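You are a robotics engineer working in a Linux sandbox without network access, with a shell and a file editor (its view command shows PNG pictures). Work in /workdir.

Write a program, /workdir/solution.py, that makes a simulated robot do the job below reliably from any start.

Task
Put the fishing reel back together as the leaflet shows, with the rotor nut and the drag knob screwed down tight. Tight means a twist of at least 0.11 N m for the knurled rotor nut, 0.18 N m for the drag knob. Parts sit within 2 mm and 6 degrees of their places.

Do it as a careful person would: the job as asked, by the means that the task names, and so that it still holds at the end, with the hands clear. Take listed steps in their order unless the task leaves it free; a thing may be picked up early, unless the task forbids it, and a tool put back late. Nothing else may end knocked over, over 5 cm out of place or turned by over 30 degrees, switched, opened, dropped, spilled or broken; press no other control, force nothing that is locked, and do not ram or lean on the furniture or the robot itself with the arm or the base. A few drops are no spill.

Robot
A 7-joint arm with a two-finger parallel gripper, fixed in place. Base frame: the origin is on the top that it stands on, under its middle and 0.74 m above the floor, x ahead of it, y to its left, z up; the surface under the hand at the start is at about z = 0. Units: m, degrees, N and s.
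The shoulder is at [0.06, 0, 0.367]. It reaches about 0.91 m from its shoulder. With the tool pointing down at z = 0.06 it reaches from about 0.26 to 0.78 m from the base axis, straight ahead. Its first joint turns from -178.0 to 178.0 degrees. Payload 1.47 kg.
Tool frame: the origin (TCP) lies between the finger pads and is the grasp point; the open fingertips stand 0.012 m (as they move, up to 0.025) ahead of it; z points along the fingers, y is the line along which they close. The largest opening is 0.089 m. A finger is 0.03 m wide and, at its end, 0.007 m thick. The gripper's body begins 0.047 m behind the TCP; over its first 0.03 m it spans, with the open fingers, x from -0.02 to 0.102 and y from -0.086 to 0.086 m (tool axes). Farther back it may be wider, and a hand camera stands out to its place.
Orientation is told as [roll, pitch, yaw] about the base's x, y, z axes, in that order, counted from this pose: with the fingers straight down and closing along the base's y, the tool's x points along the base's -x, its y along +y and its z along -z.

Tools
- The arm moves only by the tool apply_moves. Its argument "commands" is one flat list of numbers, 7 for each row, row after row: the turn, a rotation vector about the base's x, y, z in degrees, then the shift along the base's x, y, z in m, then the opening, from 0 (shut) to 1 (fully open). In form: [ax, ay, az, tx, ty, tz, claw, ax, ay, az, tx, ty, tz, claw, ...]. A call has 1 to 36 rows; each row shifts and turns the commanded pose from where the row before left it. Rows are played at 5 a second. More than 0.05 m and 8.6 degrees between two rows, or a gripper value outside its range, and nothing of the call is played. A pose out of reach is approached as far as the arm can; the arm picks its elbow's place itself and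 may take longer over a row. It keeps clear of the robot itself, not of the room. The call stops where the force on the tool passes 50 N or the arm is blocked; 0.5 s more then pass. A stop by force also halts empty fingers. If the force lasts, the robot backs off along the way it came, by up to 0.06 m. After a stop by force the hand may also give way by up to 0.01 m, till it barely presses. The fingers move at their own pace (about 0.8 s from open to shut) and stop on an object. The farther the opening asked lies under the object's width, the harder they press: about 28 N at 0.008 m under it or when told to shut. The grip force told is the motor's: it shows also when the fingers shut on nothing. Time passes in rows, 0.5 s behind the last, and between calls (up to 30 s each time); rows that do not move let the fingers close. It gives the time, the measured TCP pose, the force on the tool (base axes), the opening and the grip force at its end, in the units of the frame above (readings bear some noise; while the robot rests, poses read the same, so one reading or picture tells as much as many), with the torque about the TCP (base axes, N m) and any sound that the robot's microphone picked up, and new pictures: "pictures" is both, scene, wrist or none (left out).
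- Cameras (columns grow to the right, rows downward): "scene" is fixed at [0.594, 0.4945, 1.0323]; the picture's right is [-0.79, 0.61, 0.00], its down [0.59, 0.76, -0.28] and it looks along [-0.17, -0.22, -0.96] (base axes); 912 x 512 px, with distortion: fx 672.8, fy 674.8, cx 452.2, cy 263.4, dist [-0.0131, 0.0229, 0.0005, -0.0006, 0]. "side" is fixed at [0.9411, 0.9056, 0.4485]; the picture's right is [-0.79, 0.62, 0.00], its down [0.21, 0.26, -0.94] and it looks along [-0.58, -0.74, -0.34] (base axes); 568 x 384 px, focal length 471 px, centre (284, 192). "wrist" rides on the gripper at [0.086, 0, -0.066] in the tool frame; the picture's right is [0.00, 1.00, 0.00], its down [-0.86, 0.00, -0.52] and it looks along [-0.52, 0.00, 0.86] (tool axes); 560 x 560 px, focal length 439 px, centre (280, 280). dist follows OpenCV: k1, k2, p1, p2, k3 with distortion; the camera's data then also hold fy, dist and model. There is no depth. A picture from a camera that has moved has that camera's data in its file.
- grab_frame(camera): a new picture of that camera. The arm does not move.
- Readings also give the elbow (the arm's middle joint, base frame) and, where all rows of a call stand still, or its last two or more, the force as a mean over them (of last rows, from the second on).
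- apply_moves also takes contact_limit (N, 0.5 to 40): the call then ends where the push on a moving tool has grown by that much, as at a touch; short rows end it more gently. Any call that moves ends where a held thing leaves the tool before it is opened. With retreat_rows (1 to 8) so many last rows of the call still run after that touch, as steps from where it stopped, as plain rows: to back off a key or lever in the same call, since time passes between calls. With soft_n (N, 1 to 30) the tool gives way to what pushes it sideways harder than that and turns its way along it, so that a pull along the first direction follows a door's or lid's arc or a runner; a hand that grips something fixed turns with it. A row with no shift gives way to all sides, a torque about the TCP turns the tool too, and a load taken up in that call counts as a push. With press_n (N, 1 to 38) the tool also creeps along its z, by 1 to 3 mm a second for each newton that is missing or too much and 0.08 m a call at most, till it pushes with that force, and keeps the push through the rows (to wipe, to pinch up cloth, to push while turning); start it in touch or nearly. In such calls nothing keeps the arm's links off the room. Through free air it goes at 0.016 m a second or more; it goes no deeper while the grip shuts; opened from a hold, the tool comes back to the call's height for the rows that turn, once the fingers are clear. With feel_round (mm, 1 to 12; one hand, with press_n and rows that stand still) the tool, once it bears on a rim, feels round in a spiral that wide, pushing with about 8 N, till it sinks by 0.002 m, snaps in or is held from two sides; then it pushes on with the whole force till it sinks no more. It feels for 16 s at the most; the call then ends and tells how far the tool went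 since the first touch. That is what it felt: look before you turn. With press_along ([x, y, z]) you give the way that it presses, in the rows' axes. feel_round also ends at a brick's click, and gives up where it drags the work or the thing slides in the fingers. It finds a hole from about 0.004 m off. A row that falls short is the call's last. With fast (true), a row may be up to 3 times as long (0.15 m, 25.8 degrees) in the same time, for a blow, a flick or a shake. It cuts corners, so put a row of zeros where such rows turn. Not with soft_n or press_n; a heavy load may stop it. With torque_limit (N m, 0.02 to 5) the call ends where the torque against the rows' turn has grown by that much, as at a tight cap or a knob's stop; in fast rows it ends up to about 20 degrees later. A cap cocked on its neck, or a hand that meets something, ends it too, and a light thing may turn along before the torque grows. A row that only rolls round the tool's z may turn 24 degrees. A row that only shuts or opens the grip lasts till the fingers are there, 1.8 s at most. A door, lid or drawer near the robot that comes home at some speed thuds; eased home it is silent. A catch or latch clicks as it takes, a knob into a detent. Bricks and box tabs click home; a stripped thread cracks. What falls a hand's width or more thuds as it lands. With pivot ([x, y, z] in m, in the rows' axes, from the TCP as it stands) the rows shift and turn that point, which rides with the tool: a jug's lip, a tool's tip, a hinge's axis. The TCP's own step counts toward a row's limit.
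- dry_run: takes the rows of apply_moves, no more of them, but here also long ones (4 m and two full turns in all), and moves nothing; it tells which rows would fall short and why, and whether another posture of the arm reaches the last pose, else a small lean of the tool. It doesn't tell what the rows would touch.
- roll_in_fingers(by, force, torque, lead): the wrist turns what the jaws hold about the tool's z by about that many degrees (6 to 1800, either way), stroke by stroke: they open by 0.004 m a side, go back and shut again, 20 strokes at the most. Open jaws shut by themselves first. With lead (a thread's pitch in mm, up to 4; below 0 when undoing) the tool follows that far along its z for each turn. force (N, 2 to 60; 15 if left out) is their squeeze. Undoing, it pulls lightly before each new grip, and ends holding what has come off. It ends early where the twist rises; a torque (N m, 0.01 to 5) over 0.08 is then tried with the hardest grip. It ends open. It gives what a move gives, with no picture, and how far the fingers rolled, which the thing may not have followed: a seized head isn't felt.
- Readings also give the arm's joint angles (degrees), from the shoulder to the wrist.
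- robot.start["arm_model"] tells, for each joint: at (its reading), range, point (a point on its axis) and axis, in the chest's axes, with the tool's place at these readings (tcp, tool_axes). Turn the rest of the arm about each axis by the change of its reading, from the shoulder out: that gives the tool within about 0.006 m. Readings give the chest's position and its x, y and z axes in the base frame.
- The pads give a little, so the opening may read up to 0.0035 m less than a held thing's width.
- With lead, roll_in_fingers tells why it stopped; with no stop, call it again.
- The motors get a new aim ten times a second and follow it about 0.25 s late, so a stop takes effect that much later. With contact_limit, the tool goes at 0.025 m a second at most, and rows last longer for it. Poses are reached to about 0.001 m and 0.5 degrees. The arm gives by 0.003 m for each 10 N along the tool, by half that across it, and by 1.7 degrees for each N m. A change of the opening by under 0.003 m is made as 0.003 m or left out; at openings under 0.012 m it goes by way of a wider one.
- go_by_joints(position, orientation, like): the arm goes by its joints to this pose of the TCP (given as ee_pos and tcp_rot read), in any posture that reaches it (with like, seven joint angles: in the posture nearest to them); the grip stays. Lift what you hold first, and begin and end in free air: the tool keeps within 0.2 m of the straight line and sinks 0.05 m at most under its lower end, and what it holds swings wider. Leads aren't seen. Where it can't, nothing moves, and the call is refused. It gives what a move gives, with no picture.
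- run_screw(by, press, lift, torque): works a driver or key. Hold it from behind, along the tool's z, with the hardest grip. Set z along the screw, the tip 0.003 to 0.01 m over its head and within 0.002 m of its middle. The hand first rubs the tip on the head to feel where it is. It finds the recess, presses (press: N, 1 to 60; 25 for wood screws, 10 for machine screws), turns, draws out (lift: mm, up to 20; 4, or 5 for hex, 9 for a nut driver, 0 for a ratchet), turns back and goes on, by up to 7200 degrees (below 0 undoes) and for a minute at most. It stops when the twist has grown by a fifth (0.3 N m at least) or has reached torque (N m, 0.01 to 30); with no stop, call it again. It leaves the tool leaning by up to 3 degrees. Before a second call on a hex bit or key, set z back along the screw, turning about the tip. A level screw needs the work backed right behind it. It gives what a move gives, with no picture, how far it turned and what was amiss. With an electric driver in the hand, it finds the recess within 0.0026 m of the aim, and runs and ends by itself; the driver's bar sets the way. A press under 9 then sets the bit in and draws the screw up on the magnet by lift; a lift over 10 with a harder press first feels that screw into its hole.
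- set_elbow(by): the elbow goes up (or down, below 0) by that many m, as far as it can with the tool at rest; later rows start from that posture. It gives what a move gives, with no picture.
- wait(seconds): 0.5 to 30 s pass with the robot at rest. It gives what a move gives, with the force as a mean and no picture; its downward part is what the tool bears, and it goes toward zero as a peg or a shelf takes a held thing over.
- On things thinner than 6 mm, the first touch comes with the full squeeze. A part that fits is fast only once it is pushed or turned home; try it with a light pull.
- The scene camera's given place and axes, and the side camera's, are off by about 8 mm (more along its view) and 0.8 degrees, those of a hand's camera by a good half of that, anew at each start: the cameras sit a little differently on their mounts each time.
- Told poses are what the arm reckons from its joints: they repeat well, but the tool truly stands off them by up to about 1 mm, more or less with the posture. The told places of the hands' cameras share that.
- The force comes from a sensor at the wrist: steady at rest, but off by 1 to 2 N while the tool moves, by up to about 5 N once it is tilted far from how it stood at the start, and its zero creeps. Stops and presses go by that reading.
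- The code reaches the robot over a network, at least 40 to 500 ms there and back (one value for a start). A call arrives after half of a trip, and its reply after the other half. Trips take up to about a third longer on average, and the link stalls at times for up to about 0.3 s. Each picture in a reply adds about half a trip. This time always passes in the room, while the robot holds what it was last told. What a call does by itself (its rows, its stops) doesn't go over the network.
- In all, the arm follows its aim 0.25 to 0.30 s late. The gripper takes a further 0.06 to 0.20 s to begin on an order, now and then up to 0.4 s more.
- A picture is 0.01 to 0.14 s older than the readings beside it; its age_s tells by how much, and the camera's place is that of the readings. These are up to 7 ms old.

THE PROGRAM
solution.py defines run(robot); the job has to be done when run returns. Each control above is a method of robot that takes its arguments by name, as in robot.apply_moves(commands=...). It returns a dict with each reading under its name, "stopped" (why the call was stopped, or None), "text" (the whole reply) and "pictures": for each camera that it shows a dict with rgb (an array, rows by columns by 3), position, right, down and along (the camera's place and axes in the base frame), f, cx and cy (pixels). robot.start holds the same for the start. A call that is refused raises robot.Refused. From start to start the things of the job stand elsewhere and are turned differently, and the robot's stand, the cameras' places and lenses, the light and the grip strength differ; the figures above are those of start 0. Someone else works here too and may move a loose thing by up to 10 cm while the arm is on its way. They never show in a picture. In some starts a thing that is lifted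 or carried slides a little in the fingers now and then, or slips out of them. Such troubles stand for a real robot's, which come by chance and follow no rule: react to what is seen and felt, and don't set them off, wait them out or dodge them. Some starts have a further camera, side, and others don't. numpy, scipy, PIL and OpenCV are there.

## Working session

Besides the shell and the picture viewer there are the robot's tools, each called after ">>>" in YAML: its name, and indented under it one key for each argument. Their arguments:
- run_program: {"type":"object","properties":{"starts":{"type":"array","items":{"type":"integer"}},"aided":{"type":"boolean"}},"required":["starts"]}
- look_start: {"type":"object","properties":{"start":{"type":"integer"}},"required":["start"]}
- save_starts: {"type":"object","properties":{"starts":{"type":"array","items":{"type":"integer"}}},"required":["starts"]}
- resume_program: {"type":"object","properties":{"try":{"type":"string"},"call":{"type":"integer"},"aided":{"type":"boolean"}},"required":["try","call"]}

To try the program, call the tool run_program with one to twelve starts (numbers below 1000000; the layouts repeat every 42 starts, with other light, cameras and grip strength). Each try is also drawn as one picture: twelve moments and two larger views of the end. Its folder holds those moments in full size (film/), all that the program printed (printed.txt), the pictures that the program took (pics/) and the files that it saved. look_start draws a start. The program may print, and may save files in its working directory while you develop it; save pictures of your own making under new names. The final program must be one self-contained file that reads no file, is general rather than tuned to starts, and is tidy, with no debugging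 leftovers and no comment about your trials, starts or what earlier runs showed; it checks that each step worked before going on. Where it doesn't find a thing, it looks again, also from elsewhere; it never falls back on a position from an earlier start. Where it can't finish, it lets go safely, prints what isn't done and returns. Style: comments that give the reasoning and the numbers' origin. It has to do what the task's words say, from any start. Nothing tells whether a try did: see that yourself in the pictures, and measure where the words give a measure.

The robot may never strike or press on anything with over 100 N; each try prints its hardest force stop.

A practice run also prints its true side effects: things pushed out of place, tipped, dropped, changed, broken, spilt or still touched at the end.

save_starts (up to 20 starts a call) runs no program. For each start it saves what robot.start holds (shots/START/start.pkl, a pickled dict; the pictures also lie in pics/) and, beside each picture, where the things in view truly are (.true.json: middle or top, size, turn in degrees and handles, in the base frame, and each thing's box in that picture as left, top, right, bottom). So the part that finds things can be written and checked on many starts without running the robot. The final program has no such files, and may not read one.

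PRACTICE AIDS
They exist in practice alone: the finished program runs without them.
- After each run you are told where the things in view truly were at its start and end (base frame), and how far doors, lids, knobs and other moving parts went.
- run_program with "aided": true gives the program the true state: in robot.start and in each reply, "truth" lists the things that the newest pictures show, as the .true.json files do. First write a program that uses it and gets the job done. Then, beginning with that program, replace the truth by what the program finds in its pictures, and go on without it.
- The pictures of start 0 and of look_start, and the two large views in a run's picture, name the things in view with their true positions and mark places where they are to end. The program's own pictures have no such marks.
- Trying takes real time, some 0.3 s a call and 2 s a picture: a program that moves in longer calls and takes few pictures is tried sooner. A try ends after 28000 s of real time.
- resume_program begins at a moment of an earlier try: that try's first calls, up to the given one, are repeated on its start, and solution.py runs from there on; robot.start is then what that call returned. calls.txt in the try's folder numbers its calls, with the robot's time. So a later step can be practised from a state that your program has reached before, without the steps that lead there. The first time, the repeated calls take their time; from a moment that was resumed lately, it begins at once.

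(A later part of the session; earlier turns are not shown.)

```bash
cd /workdir && cat src/30_vision.py src/35_edges.py
```

```text
# ------------------------------------------------------------------ pictures

# Each colour as (middle, spread) of a pixel's lightness, redness and blueness: logarithms
# against the bench's own green, which takes out the light and the camera's colour cast.
COLOURS = {
    'green': ((-0.15, 0.00, 0.00), (0.45, 0.035, 0.05)),
    'white': ((0.35, 0.16, 0.11), (0.30, 0.04, 0.05)),
    'steel': ((-0.25, 0.20, 0.10), (0.28, 0.05, 0.06)),
    'plate': ((-0.62, 0.12, 0.18), (0.22, 0.04, 0.05)),
    'black': ((-1.30, 0.13, 0.14), (0.25, 0.05, 0.07)),
    'blue': ((-0.85, -0.07, 0.45), (0.45, 0.07, 0.13)),
    'gold': ((-0.60, 0.36, -0.66), (0.55, 0.10, 0.17)),
    'wood': ((-0.50, 0.43, -0.20), (0.35, 0.06, 0.07)),
    'red': ((-0.42, 0.85, 0.02), (0.35, 0.13, 0.08))}


class View:
    """A picture with its camera. mount corrects the camera's told place; screens
    are things known to stand in front of the lens, such as the fingers."""

    def __init__(self, picture, mount=Pose(), screens=()):
        self.f = np.array([picture['f'], picture.get('fy', picture['f'])], float)
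        self.c = np.array([picture['cx'], picture['cy']], float) - 0.5
        rgb = np.ascontiguousarray(picture['rgb'])
        if picture.get('dist') is not None:
            K = np.array([[self.f[0], 0, self.c[0]], [0, self.f[1], self.c[1]], [0, 0, 1]])
            rgb = cv2.undistort(rgb, K, np.array(picture['dist'], float))
        self.rgb = np.float32(rgb)
        self.size = np.array(rgb.shape[1::-1])
        axes = np.array([picture['right'], picture['down'], picture['along']]).T
        self.told = Pose(picture['position'], Rotation.from_matrix(axes).as_matrix())
        self.camera = self.told @ mount
        self.screens = list(screens)
        self.tones, self.tints = None, {}

    def project(self, points):
        local = self.camera.into(points)
        return local[..., :2] / np.maximum(local[..., 2:], 1e-3) * self.f + self.c

    def rays(self, pixels):
        ways = np.c_[(pixels - self.c) / self.f, np.ones(len(pixels))] @ self.camera.R.T
        return ways / np.linalg.norm(ways, axis=1)[:, None]

    def on_level(self, pixel, z):
        """Where a pixel's ray comes down to height z."""
        way = self.rays(pixel[None])[0]
        return self.camera.p + way * (z - self.camera.p[2]) / min(way[2], -1e-3)

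    def inside(self, pixels, border=0):
        return ((pixels >= border) & (pixels <= self.size - 1 - border)).all(-1)

    def tint(self, colour, pixels):
        """How well these pixels fit a colour, from 0 to 1."""
        if self.tones is None:
            logs = np.log(cv2.GaussianBlur(self.rgb, (0, 0), 0.7) + 10)
            r, g, b = logs[::4, ::4].reshape(-1, 3).T
            bench = (g - r > 0.08) & (g > b) & (g > 4)
            logs -= np.median([r[bench], g[bench], b[bench]], axis=1) if bench.sum() > 100 else (4.8, 5.0, 4.85)
            self.tones = np.dstack([logs.mean(2), logs[..., 0] - logs[..., 1], logs[..., 2] - logs[..., 1]])
        if colour not in self.tints:
            middle, spread = np.float32(COLOURS[colour])
            self.tints[colour] = 1 / (1 + (((self.tones - middle) / spread) ** 2).sum(2) ** 2 / 36)
        return read(self.tints[colour], pixels)


def read(image, pixels):
    return cv2.remap(image, np.float32(pixels), None, cv2.INTER_LINEAR)


def square_grid(reach, count):
    steps = np.linspace(-reach, reach, count)
    return np.stack(np.meshgrid(steps, steps), -1).reshape(-1, 2)


# ------------------------------------------------------------------ finding things by colour

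def match(view, model, pose, around, reach=0.0):
    """Slide a model up to reach from pose, keeping its height, to where the picture shows its
    colours best, and those of the things around it outside its outline. Gives (score, pose)."""
    eye, middle = view.camera.p, pose.out(model.middle)
    depth = view.camera.into(middle)[2]
    if depth < 0.03:
        return 0.0, pose
    centre, scale, count = view.project(middle), view.f[0] / depth, 36
    pixels = centre + square_grid(1.3 * (model.radius + 3 * MM) * scale, count)
    ways = view.rays(pixels)
    own, colour = first_hit([(model, pose)], eye, ways)
    other, other_colour = first_hit(around + [(BENCH, Pose())], eye, ways)
    outline = np.isfinite(own).reshape(count, count)
    rim = ndimage.binary_dilation(outline, iterations=4) & ~ndimage.binary_dilation(outline)
    free = np.isinf(first_hit(view.screens, eye, ways)[0]) & view.inside(pixels)
    body, rim = free & (own < other), free & rim.ravel()
    if body.sum() < 0.25 * outline.sum() or body.sum() < 8:
        return 0.0, pose
    shifts = square_grid(reach * scale, 11 if reach else 1)
    total, weights = np.zeros(len(shifts)), 0.0
    for part, colours in ((body, colour), (rim, other_colour)):
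        for name in set(colours[part]) - {''}:
            group = pixels[part & (colours == name)]
            total += len(group) ** 0.7 * np.log(view.tint(name, group + shifts[:, None]).mean(1) + 0.03)
            weights += len(group) ** 0.7
    best = np.argmax(total - 1e-3 * np.linalg.norm(shifts, axis=1))
    score = np.exp(total[best] / weights) * (body.sum() / outline.sum()) ** 0.25
    return float(score), pose.shifted(view.on_level(centre + shifts[best], middle[2]) - middle)


def best_match(view, model, pose, around, reach, swing=None):
    """match over all headings, or over those within swing degrees of the pose's; coarse, then fine."""
    swing = model.period / 2 if swing is None else swing
    for step, span in ((15, swing), (4, min(swing, 12)), (1.5, min(swing, 3))):
        middle = pose.out(model.middle)
        turned = [upright(middle, by) @ Pose(pose.p - middle, pose.R)
                  for by in step * np.arange(-(span // step), span // step + 1)]
        score, pose = max((match(view, model, p, around, reach) for p in turned), key=lambda m: m[0])
        reach /= 2.5
        if score < 0.2:
            break
    return score, pose


def search(view, model, centre, reach, around, z=0.0, most=5):
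    """Likely poses of a thing that stands at height z within reach of centre: (score, pose), best first.
    Patches of its own colour and about its size, on a map of that level, are tried."""
    size = min(model.radius, 0.04)
    count = 2 * int(reach / (size / 4)) + 1
    spots = np.c_[centre[:2] + square_grid(reach, count), np.full(count ** 2, z + model.middle[2])]
    pixels = view.project(spots).reshape(count, count, 2)
    own = view.tint(model.colour, pixels)
    patch = cv2.GaussianBlur(own, (0, 0), 2) - cv2.GaussianBlur(own, (0, 0), 6)
    if z == 0:
        # A thing on the bench has green on most sides, unlike a patch of the floor or the leaflet.
        green, away = cv2.GaussianBlur(view.tint('green', pixels), (0, 0), 1.5), 7 * model.radius / size
        sides = [ndimage.shift(green, away * about_z(by)[0, :2], order=0, cval=0.3) for by in range(0, 360, 45)]
        patch *= np.minimum(1, 2 * np.sort(sides, axis=0)[2:4].mean(0) + 0.05)
    peaks = np.flatnonzero((patch == ndimage.maximum_filter(patch, 7)) & (patch > 0.02))
    if len(peaks):
        far = np.linalg.norm(spots[peaks] - view.camera.p, axis=1)
        sights = (spots[peaks] - view.camera.p) / far[:, None]
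        peaks = peaks[first_hit(around + view.screens, view.camera.p, sights)[0] > far - size / 2]
    peaks = peaks[np.argsort(-patch.ravel()[peaks])[:most]]
    found = [best_match(view, model, Pose(spots[i] - model.middle), around, 0.5 * model.radius) for i in peaks]
    return sorted(found, key=lambda m: -m[0])


def find_leaflet(views, reel):
    """The leaflet stands behind the rod stub: try its lower and side edges on a grid of poses
    there, for white paper just inside them and none just outside."""
    frame = LEAFLET.solids[0].frame
    edges = [((0, y), (1, 0)) for y in np.linspace(-0.2, 0.2, 15)]
    edges += [((-x, 0.21 * side), (0, side)) for x in np.linspace(0.01, 0.3, 12) for side in (-1, 1)]
    at, outward = (np.c_[part, np.zeros(len(edges))] for part in zip(*edges))
    shifts = (square_grid(0.2, 67) - (0.3, 0))
    shifts = np.c_[shifts, np.zeros(len(shifts))][shifts[:, 0] > -0.32]
    best = (-1.0, None)
    for yaw in range(-27, 28, 2):
        turned = reel @ upright((0, 0, 0), yaw)
        inner, outer = ((turned @ frame).out(at + by * outward) + (shifts @ reel.R.T)[:, None] for by in (-0.007, 0.007))
        score = sum((view.tint('white', view.project(inner)) * view.inside(view.project(outer))
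                     * (1 - view.tint('white', view.project(outer)))).mean(1) for view in views)
        if score.max() > best[0]:
            best = (score.max(), Pose(reel.out(shifts[score.argmax()]), turned.R))
    return best[1]


# ------------------------------------------------------------------ measuring things by their edges

def outline(view, model, pose, around):
    """The model's edge points that the camera should see: places, pixels and the edges' normals there."""
    eye = view.camera.p
    points, ways = map(np.vstack, zip(*(solid.edges(pose.into(eye)) for solid in model.solids)))
    points, ways = pose.out(points), ways @ pose.R.T
    far = np.linalg.norm(points - eye, axis=1)
    sights = (points - eye) / far[:, None]
    pixels = view.project(points)
    seen = view.inside(pixels, 6) & (first_hit([(model, pose)] + around + view.screens, eye, sights)[0] > far - MM)
    points, pixels = points[seen], pixels[seen]
    along = view.project(points + 0.1 * MM * ways[seen]) - pixels
    return points, pixels, along[:, ::-1] * (1, -1) / (np.linalg.norm(along, axis=1)[:, None] + 1e-9)


def contrast(view, pixels, normals, offsets):
    """Change of colour over one pixel across the edges, at these offsets (half a pixel apart) from them.
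    It is taken against the local brightness, so that dark things count too; grain alone gives about 1."""
    offsets = np.r_[offsets[0] - 0.5, offsets, offsets[-1] + 0.5]
    across = pixels[:, None] + offsets[:, None] * normals[:, None]
    along = (normals[:, ::-1] * (1, -1))[:, None]
    profile = sum(cv2.remap(view.rgb, np.float32(across + k * along), None, cv2.INTER_CUBIC,
                            borderMode=cv2.BORDER_REPLICATE) for k in (-2, -1, 0, 1, 2)) / 5
    change = np.linalg.norm(profile[:, 2:] - profile[:, :-2], axis=2)
    return change / (1.5 + 0.02 * profile.mean((1, 2))[:, None])


def snap(view, model, pose, around, reach, turns=(0,)):
    """Shift a pose by up to reach pixels, and turn it, to where its whole outline lies on edges.
    Gives (score, pose)."""
    middle = pose.out(model.middle)
    shifts, offsets = square_grid(reach, 2 * reach + 1), np.arange(-1.5 * reach, 1.5 * reach + 0.1, 0.5)
    best = (0.0, pose)
    for by in turns:
        turned = upright(middle, by) @ Pose(pose.p - middle, pose.R)
        _, pixels, normals = outline(view, model, turned, around)
        if len(pixels) < 8:
            continue
        strength = np.tanh(ndimage.maximum_filter1d(contrast(view, pixels, normals, offsets), 3) / 6)
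        column = np.rint(2 * (normals @ shifts.T - offsets[0])).astype(int)
        score = np.take_along_axis(strength, column, 1).mean(0) - 0.002 * np.linalg.norm(shifts, axis=1)
        if score.max() > best[0]:
            moved = view.on_level(view.project(middle) + shifts[score.argmax()], middle[2])
            best = (score.max(), turned.shifted(moved - middle))
    return best


def edge_pairs(view, model, pose, around, reach):
    """Pair the model's edge points (own frame) with the picture's edges within reach pixels; with normals and weights."""
    points, pixels, normals = outline(view, model, pose, around)
    if not len(points):
        return points, pixels, normals, np.zeros(0)
    offsets = np.arange(-reach - 0.5, reach + 0.6, 0.5)
    strength = contrast(view, pixels, normals, offsets)
    before, here, after = strength[:, :-2], strength[:, 1:-1], strength[:, 2:]
    peaks = here * ((here >= before) & (here > after))
    pick = np.arange(len(points)), np.argmax(np.sqrt(peaks) * np.exp(-(offsets[1:-1] / reach) ** 2), axis=1)
    between = np.clip(0.5 * (before - after)[pick] / ((before - 2 * here + after)[pick] - 1e-6), -1, 1)
    found = pixels + (offsets[1:-1][pick[1]] + 0.5 * between)[:, None] * normals
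    return pose.into(points), found, normals, np.clip((peaks[pick] - 1.2) / 3, 0, 1)


def fit(views, model, pose, around, play, axes=np.eye(3), starts=None, mount=None):
    """Least-squares fit of a pose to the edges in some views. play says how far it may be off along
    and about axes (mm, degrees); starts are the poses that each view by itself suggests. With mount,
    the hand camera's seat is fitted as well. Gives the pose, the share of edges met, and the mount."""
    units = np.repeat([MM, np.radians(1)], 3)
    spread = np.r_[units * play, units * np.repeat([5, 0.6], 3) * (mount is not None)] + 1e-9
    so_far, starts, misses = np.zeros(12), starts or [pose] * len(views), np.zeros(0)
    for reach in (5, 3, 2, 1.5):
        pairs = [edge_pairs(view, model, start, around, reach) for view, start in zip(views, starts)]
        weights = np.concatenate([pair[3] for pair in pairs])
        if len(weights) < 8:
            return pose, 0.0, mount
        for tolerance in (4 * reach, reach / 2, reach / 4, reach / 4):
            middle, rows, misses = pose.out(model.middle), [], []
            for view, (own, found, normals, _) in zip(views, pairs):
                points = pose.out(own)
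                local = view.camera.into(points)
                slope = normals * view.f / local[:, 2:]
                slope = np.c_[slope, -(slope * local[:, :2]).sum(1) / local[:, 2]]
                outer = slope @ view.camera.R.T
                rows.append(np.c_[outer @ axes, np.cross(points - middle, outer) @ axes, -slope, np.cross(slope, local)])
                misses.append(((found - view.project(points)) * normals).sum(1))
            rows, misses = np.vstack(rows) * spread, np.concatenate(misses)
            trust = weights / (1 + (misses / tolerance) ** 2)
            step = np.linalg.solve(rows.T * trust @ rows + np.eye(12), rows.T @ (trust * misses) - so_far)
            so_far += step
            step = step * spread
            pose = Pose(middle + axes @ step[:3], turn(axes @ step[3:6])) @ Pose(pose.p - middle, pose.R)
            if mount is not None:
                mount = mount @ Pose(step[6:9], turn(step[9:]))
                for view in views:
                    view.camera = view.told @ mount
        starts = [pose] * len(views)
    return pose, float(np.mean((np.abs(misses) < 1) & (weights > 0.3))), mount
```

```bash
cd /workdir && cat src/40_arm.py src/50_plan.py
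```

```text
# ------------------------------------------------------------------ the arm and its hand

FULL = 0.0889                               # widest opening
DOWN = np.diag([-1.0, 1.0, -1.0])           # the tool's axes when it reads [0, 0, 0]
LENS = np.array([0.086, 0.0, -0.066])       # the hand camera's place and line of sight in the tool's frame
SIGHT = np.array([-0.517, 0.0, 0.856])


class Trouble(Exception):
    """A step didn't work out; the job looks again and may try once more."""


def tool_at(p, yaw, lean=0.0):
    """The tool, pointing down. The camera looks toward the heading yaw, the fingers close
    across it, and lean tips them about their closing line toward the camera's side."""
    return Pose(p, about_z(yaw) @ about_y(lean) @ DOWN)


def yaw_of(tool):
    return heading(tool.R[:, 1]) - 90.0


def fingertip(opening):
    """How far the fingertips stand ahead of the TCP: they swing on 55 mm links, 12 mm ahead when open."""
    across = 0.035465 - (FULL - opening) / 2
    return np.sqrt(0.055 ** 2 - across ** 2) - 0.03004


def hand_balls(opening):
    """The hand as balls in the tool's frame: (centres, radii). The fingertips' corners are exact."""
    half, tip = opening / 2 / MM, fingertip(opening) / MM
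    finger = [(x, half + y, tip, 0) for x in (-15.5, -8, 0, 8, 15.5) for y in (0, 7)]
    finger += [(x, half + 3.5, tip - z, 3.5) for x in (-12, -6, 0, 6, 12) for z in (4, 11, 18, 26, 35)]
    finger += [(x, half + 10, tip - z, 4) for x in (-5, 5) for z in (15, 23, 31, 39)]
    finger += [(0, half + y, tip - z, 10) for y, z in ((8, 46), (20, 58), (32, 74), (32, 88))]
    finger += [(0, 24, -75, 28), (0, 15, -105, 36), (0, 15, -135, 38), (0, 50, -165, 18)]
    balls = np.array(finger + [(x, -y, z, r) for x, y, z, r in finger]
                     + [(0, 0, -170, 45), (0, 0, -205, 48), (90, 0, -75, 21), (72, 0, -92, 15), (54, 0, -108, 15)])
    return balls[:, :3] * MM, balls[:, 3] * MM


def finger_screen(opening):
    """The fingers as the hand camera sees them, a little too big."""
    half, tip = opening / 2 / MM, fingertip(opening) / MM
    return Model('fingers', 'black', (0, 0, -20), 110, 0, [
        Block(x, (side * (half + y0), side * (half + y1)), (tip - z0, tip - z1), 'black') for side in (-1, 1)
        for x, y0, y1, z0, z1 in (((-16.5, 16.5), -0.5, 9, 42, -1), ((-11, 11), 7, 16, 45, 8), ((-10, 10), 0, 45, 80, 38))])


class Arm:
    """Moves and readings. Rows are steps from the last commanded pose, so that pose (aim) is
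    kept here; stepping from the measured one would add the joints' scatter each time."""

    def __init__(self, robot):
        self.robot, self.reading = robot, robot.start
        self.aim, self.opening = self.pose, FULL
        chain, chest = robot.start['arm_model'], np.array(robot.start['chest position'])
        self.zero, self.limits = np.array(chain['at']), np.array(chain['range'])
        self.points, self.axes = np.array(chain['point']) + chest, np.array(chain['axis'])
        self.axes /= np.linalg.norm(self.axes, axis=1)[:, None]
        self.tool = Pose(chain['tcp'] + chest, Rotation.from_matrix(np.array(chain['tool_axes']).T).as_matrix())
        self.foot = self.points[0] * (1, 1, 0)

    @property
    def pose(self):
        R = Rotation.from_euler('xyz', self.reading['tcp_rot'], degrees=True).as_matrix()
        return Pose(self.reading['ee_pos'], R @ DOWN)

    @property
    def width(self):
        return self.reading['gripper_width']

    def easy_yaw(self, p):
        """The yaw at which the last joint stands in the middle of its range."""
        return heading(p - self.foot) + 180.0

    def twist(self, tool):
        return wrap(yaw_of(tool) - self.easy_yaw(tool.p))

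    def chain(self, joints):
        """The tool's pose, and a point on and the direction of each joint's axis."""
        link, points, axes = Pose(), [], []
        for point, axis, by in zip(self.points, self.axes, np.radians(joints - self.zero)):
            points.append(link.out(point))
            axes.append(link.R @ axis)
            R = turn(axis * by)
            link = link @ Pose(point - R @ point, R)
        return link @ self.tool, np.array(points), np.array(axes)

    def posture(self, tool, near=None):
        """Joint angles for a pose with the elbow up, or None. It keeps off the joints' ends and, by
        about 6 mm, off the full stretch, which the elbow joint reaches at 23 degrees."""
        joints = np.array([heading(tool.p - self.foot), 20, 0, 110, 0, 50, -self.twist(tool)] if near is None else near)
        free = np.array([1, 1, 0, 1, 1, 1, 1])
        for _ in range(25):
            now, points, axes = self.chain(joints)
            miss = np.r_[tool.p - now.p, 0.3 * rotvec_of(tool.R @ now.R.T)]
            if norm(miss) < 0.3 * MM:
                inside = (joints > self.limits[:, 0] + 4).all() and (joints < self.limits[:, 1] - 4).all()
                return joints if inside and joints[3] > 37 else None
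            slope = np.vstack([np.cross(axes, now.p - points).T, 0.3 * axes.T]) * free
            step = np.degrees(slope.T @ np.linalg.solve(slope @ slope.T + 1e-4 * np.eye(6), miss))
            joints = joints + step * min(1.0, 25 / np.abs(step).max())
        return None

    def link_balls(self, joints):
        """The forearm and the wrist as balls."""
        points = self.chain(joints)[1]
        return np.vstack([np.linspace(points[3], points[4], 7), points[6]]), np.array([0.075] * 6 + [0.06] * 2)

    def line(self, start, goal, step, turn_step=8.0):
        """Poses on the straight way to goal. The yaw goes the way round that the last joint allows."""
        twist, twisting = self.twist(start), self.twist(goal) - self.twist(start)
        lean, end_lean = (rotvec_of(about_z(-yaw_of(t)) @ t.R @ DOWN) for t in (start, goal))
        count = max(1, int(np.ceil(norm(goal.p - start.p) / step)))
        while True:
            poses = []
            for part in np.arange(count + 1) / count:
                p = start.p + part * (goal.p - start.p)
                yaw = self.easy_yaw(p) + twist + part * twisting
                poses.append(Pose(p, about_z(yaw) @ turn(lean + part * (end_lean - lean)) @ DOWN))
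            most = max(np.degrees(norm(rotvec_of(b.R @ a.R.T))) for a, b in zip(poses, poses[1:]))
            if most <= turn_step:
                return poses[1:]
            count = max(count + 1, int(count * most / turn_step))

    def play(self, poses, pictures=None, **options):
        """Go through these poses, one to a row. Gives why the arm stopped early, or None."""
        for first in range(0, len(poses), 36):
            path, rows = [self.aim], []
            for pose in poses[first:first + 36]:
                # The robot rounds each row, so what is rounded off goes into the next one.
                spin = np.degrees(rotvec_of(pose.R @ path[-1].R.T)).round(2)
                shift = (pose.p - path[-1].p).round(4)
                rows.append([*spin, *shift, self.opening / FULL])
                path.append(Pose(path[-1].p + shift, turn(np.radians(spin)) @ path[-1].R))
            if pictures and first + 36 >= len(poses):
                options['pictures'] = pictures
            self.reading = self.robot.apply_moves(commands=[float(x) for row in rows for x in row], **options)
            now, stopped = self.pose, self.reading['stopped']
            self.aim = self.reached(path, now) if stopped else path[-1]
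            if norm(now.p - self.aim.p) > 3 * MM or norm(rotvec_of(now.R @ self.aim.R.T)) > 0.04:
                self.aim = now
                return stopped or 'the arm fell short'
            if stopped:
                return stopped
        return None

    @staticmethod
    def reached(path, now):
        """The point of a path where a stopped call has left the commanded pose: the one nearest to the tool."""
        def step(a, b):
            return np.r_[b.p - a.p, 0.1 * rotvec_of(b.R @ a.R.T)]

        spots = []
        for a, b in zip(path, path[1:]):
            way = step(a, b)
            way *= np.clip(step(a, now) @ way / (way @ way + 1e-12), 0, 1)
            spots.append(Pose(a.p + way[:3], turn(10 * way[3:]) @ a.R))
        return min(spots, key=lambda spot: norm(step(spot, now)))

    def move(self, goal, step=0.03, **options):
        return self.play(self.line(self.aim, goal, step), **options)

    def set_jaws(self, opening):
        self.opening = float(np.clip(opening, 0.0, FULL))
        return self.play([self.aim] * 2)

    def swing(self, goal):
        """Go to a pose by the joints, into the posture with the elbow up. An elbow that stands
        far out to the side comes up in stages, else the hand would dip on the way."""
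        start, end, origin = np.array(self.reading['joint angles']), self.posture(goal), self.pose.p
        count = 1 + int(abs(start[2]) // 40)
        for stage in range(1, count + 1):
            like = start + (end - start) * stage / count
            via = goal
            if stage < count:
                via = tool_at(origin + (goal.p - origin) * stage / count, yaw_of(self.chain(like)[0]))
            angles = Rotation.from_matrix(via.R @ DOWN).as_euler('xyz', degrees=True)
            try:
                self.reading = self.robot.go_by_joints(position=via.p.tolist(), orientation=angles.tolist(),
                                                       like=like.tolist())
            except self.robot.Refused:
                continue
        self.aim = goal if norm(self.pose.p - goal.p) < 3 * MM else self.pose


# ------------------------------------------------------------------ planning

HOVER = 0.11        # over a grasp, this puts the thing in the middle of the picture, 0.2 m from the lens
ROOM = 1.5 * MM     # least gap between the hand and other things: three times the arm's scatter


def lies_low(pose):
    """Whether a thing lies on the bench or on the reel's plate, not on the washer rest's ribs."""
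    return pose.p[2] < PLATE + 2 * MM


class Planner:
    """Chooses grasps and ways among the things whose poses are in places."""

    def __init__(self, arm, places):
        self.arm, self.places = arm, places

    def around(self, *but):
        return [(model, pose) for model, pose in self.places.items() if model not in but]

    def room(self, tool, opening, things, rise=0.0):
        """The gap that the hand keeps at a pose and on its way straight up from there;
        below zero also where the arm can't reach these poses."""
        centres, radii = hand_balls(opening)
        least = gap(things, tool.out(centres), radii)
        for by in {0.0, rise}:
            joints = self.arm.posture(tool.raised(by)) if least > 0 else None
            if joints is None:
                return -1.0
            least = min(least, gap(things, *self.arm.link_balls(joints)))
        for by in np.arange(0.012, rise + 0.01, 0.012):
            least = min(least, gap(things, tool.out(centres) + UP * by, radii))
        return least

    def in_sight(self, tool, point, things):
        eye = tool.out(LENS)
        return first_hit(things, eye, (point - eye)[None] / norm(point - eye))[0][0] > norm(point - eye) - 0.005

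    def grasp_shapes(self, grip, pose):
        """(cost, tool pose) of the ways to take a thing between the pads. Leaning lengthens the
        reach; holding it off the pads' middle gets them past a neighbour, or their corner off the bench."""
        tip, level = fingertip(grip.width), pose.p[2] + (grip.depth + grip.top) / 2
        floor = pose.p[2] + ROOM + 0.1 * MM if lies_low(pose) else 0.0
        overlap = 0.7 * MM if lies_low(pose) and grip.top < 4 * MM else 3.2 * MM       # thin things: see Job.pick
        for lean, offset in itertools.product((0, 8, -8, 16, -16, 24, -24, 32, -32, 40), (0, 5, -5, 8, -8, 11, -11)):
            cos, sin = np.cos(np.radians(lean)), np.sin(np.radians(lean))
            corner, full = (15.5 * abs(sin) + offset * sin) * MM, (grip.top - grip.depth) / 2 * cos
            bite = min(full, (level - floor - corner) / cos)
            if (grip.top - grip.depth) / 2 + bite / cos < overlap or abs(offset) * MM + bite * abs(sin) > 0.0125:
                continue
            for yaw in grip.yaws or range(0, 360, 15):
                tool = tool_at((0, 0, 0), pose.yaw + yaw, lean)
                tool = tool.shifted(pose.at_height(level).p - tool.out((offset * MM, 0, tip - bite)))
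                yield abs(lean) + abs(offset) + 2 * (full - bite) / MM + abs(self.arm.twist(tool)) / 30, tool

    def grasp(self, model):
        """The best grasp after which a part can go on the shaft: (grip, tool pose, opening
        on the way there), or None."""
        pose, things = self.places[model], self.around(model)
        shapes = [(cost + 25 * rank, grip, tool) for rank, grip in enumerate(GRIPS[model])
                  for cost, tool in self.grasp_shapes(grip, pose)]
        best = (np.inf, None)
        for cost, grip, tool in sorted(shapes, key=lambda shape: shape[0]):
            if cost >= best[0]:
                break
            for slack, extra in ((grip.slack, 0), (2.5 * MM, 6)):
                opening = min(FULL, grip.width + 2 * slack)
                room = self.room(tool, opening, things, HOVER)
                total = cost + extra + 4 * max(0.0, 5 - room / MM)
                if room >= ROOM and total < best[0]:
                    total += 0 if self.in_sight(tool.raised(HOVER), pose.out(model.middle), things) else 15
                    if total < best[0] and self.release(model, grip, tool.inverse() @ pose):
                        best = (total, (grip, tool, opening))
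        return best[1]

    def release(self, model, grip, held):
        """The pose, on the shaft, at which to let go of a part that lies in the hand as held: on its
        landing, or as near to it as the fingers can follow. None if they can't get it on the shaft."""
        seat, reel, things = SEATS[model], self.places[REEL], self.around(model)
        opening, best = min(FULL, grip.width + 2 * LET_GO), (np.inf, None)
        for yaw in (0,) if model is ROTOR else range(0, 360, 15):
            for z in np.arange(seat.landing, seat.engaged + 1e-6, 0.5 * MM):
                goal = upright(reel.p + UP * z, reel.yaw + yaw)
                tool = goal @ held.inverse()
                cost = (z - seat.landing) / MM + abs(self.arm.twist(tool)) / 40
                if cost >= best[0]:
                    break
                if self.room(tool, opening, things) >= ROOM and self.room(tool, opening, things, TIP + 0.035 - z) >= ROOM:
                    best = (cost, goal)
        return best[1]

    def lookout(self, point):
        """A tool pose from which the hand camera sees a point from about 0.25 m, or None."""
        things = self.around()
        for lean, twist in itertools.product((20, 0, 40, -20), (0, 50, -50, 100, -100, 150, -150)):
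            tool = tool_at((0, 0, 0), self.arm.easy_yaw(point) + twist, lean)
            tool = tool.shifted(point - tool.out(LENS + 0.25 * SIGHT))
            if self.room(tool, FULL, things) > 0.02 and self.in_sight(tool, point + UP * 0.03, things):
                return tool
        return None

    def route(self, goal, step, load=None):
        """Poses from the present one to goal over the things on the way, or None. load is (model, its
        pose in the tool's frame) for a thing in the hand, which is kept low for as long as it can be."""
        arm, start = self.arm, self.arm.aim
        centres, radii = hand_balls(max(arm.width, arm.opening))
        things = self.around()
        if load:
            things, corners = self.around(load[0]), load[1].out(load[0].corners)
            centres, radii = np.vstack([centres, corners]), np.r_[radii, np.zeros(len(corners))]
        margin = min([0.015] + [gap(things, end.out(centres), radii) - MM for end in (start, goal)])

        def lowest(tool, floor):
            z = 0.45
            while z > floor:
                spare = gap(things, tool.at_height(z).out(centres), radii) - margin
                if spare < MM:
                    return z
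                z -= min(spare, 0.025)
            return floor

        def easier(tool):
            out = (tool.p - arm.foot) * (1, 1, 0)
            return tool.shifted(out * (np.clip(norm(out), 0.36, 0.6) / norm(out) - 1))

        for corners, floor in itertools.product(([start, goal], [start, easier(start), easier(goal), goal]), (0, 0.2, 0.3)):
            track = [start] + [t for a, b in zip(corners, corners[1:]) for t in arm.line(a, b, 0.6 * step, 7)]
            need = np.array([lowest(t, max(floor, min(start.p[2], goal.p[2]) if load else t.p[2])) for t in track])
            need[[0, -1]] = np.maximum(need[[0, -1]], (start.p[2], goal.p[2]))
            need = np.minimum(np.maximum.accumulate(need), np.maximum.accumulate(need[::-1])[::-1])     # no dips
            apart = np.abs(np.subtract.outer(range(len(need)), range(len(need))))
            track = [t.at_height(z) for t, z in zip(track, (need - 0.8 * step * apart).max(1))]         # no steps
            path = arm.line(start, track[0], step) + track[1:] + arm.line(track[-1], goal, step)
            joints = None
            for tool in path:
                joints = arm.posture(tool, joints) if gap(things, tool.out(centres), radii) >= margin - MM else None
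                if joints is None or gap(things, *arm.link_balls(joints)) < 0.005:
                    break
            else:
                return path
        return None
```

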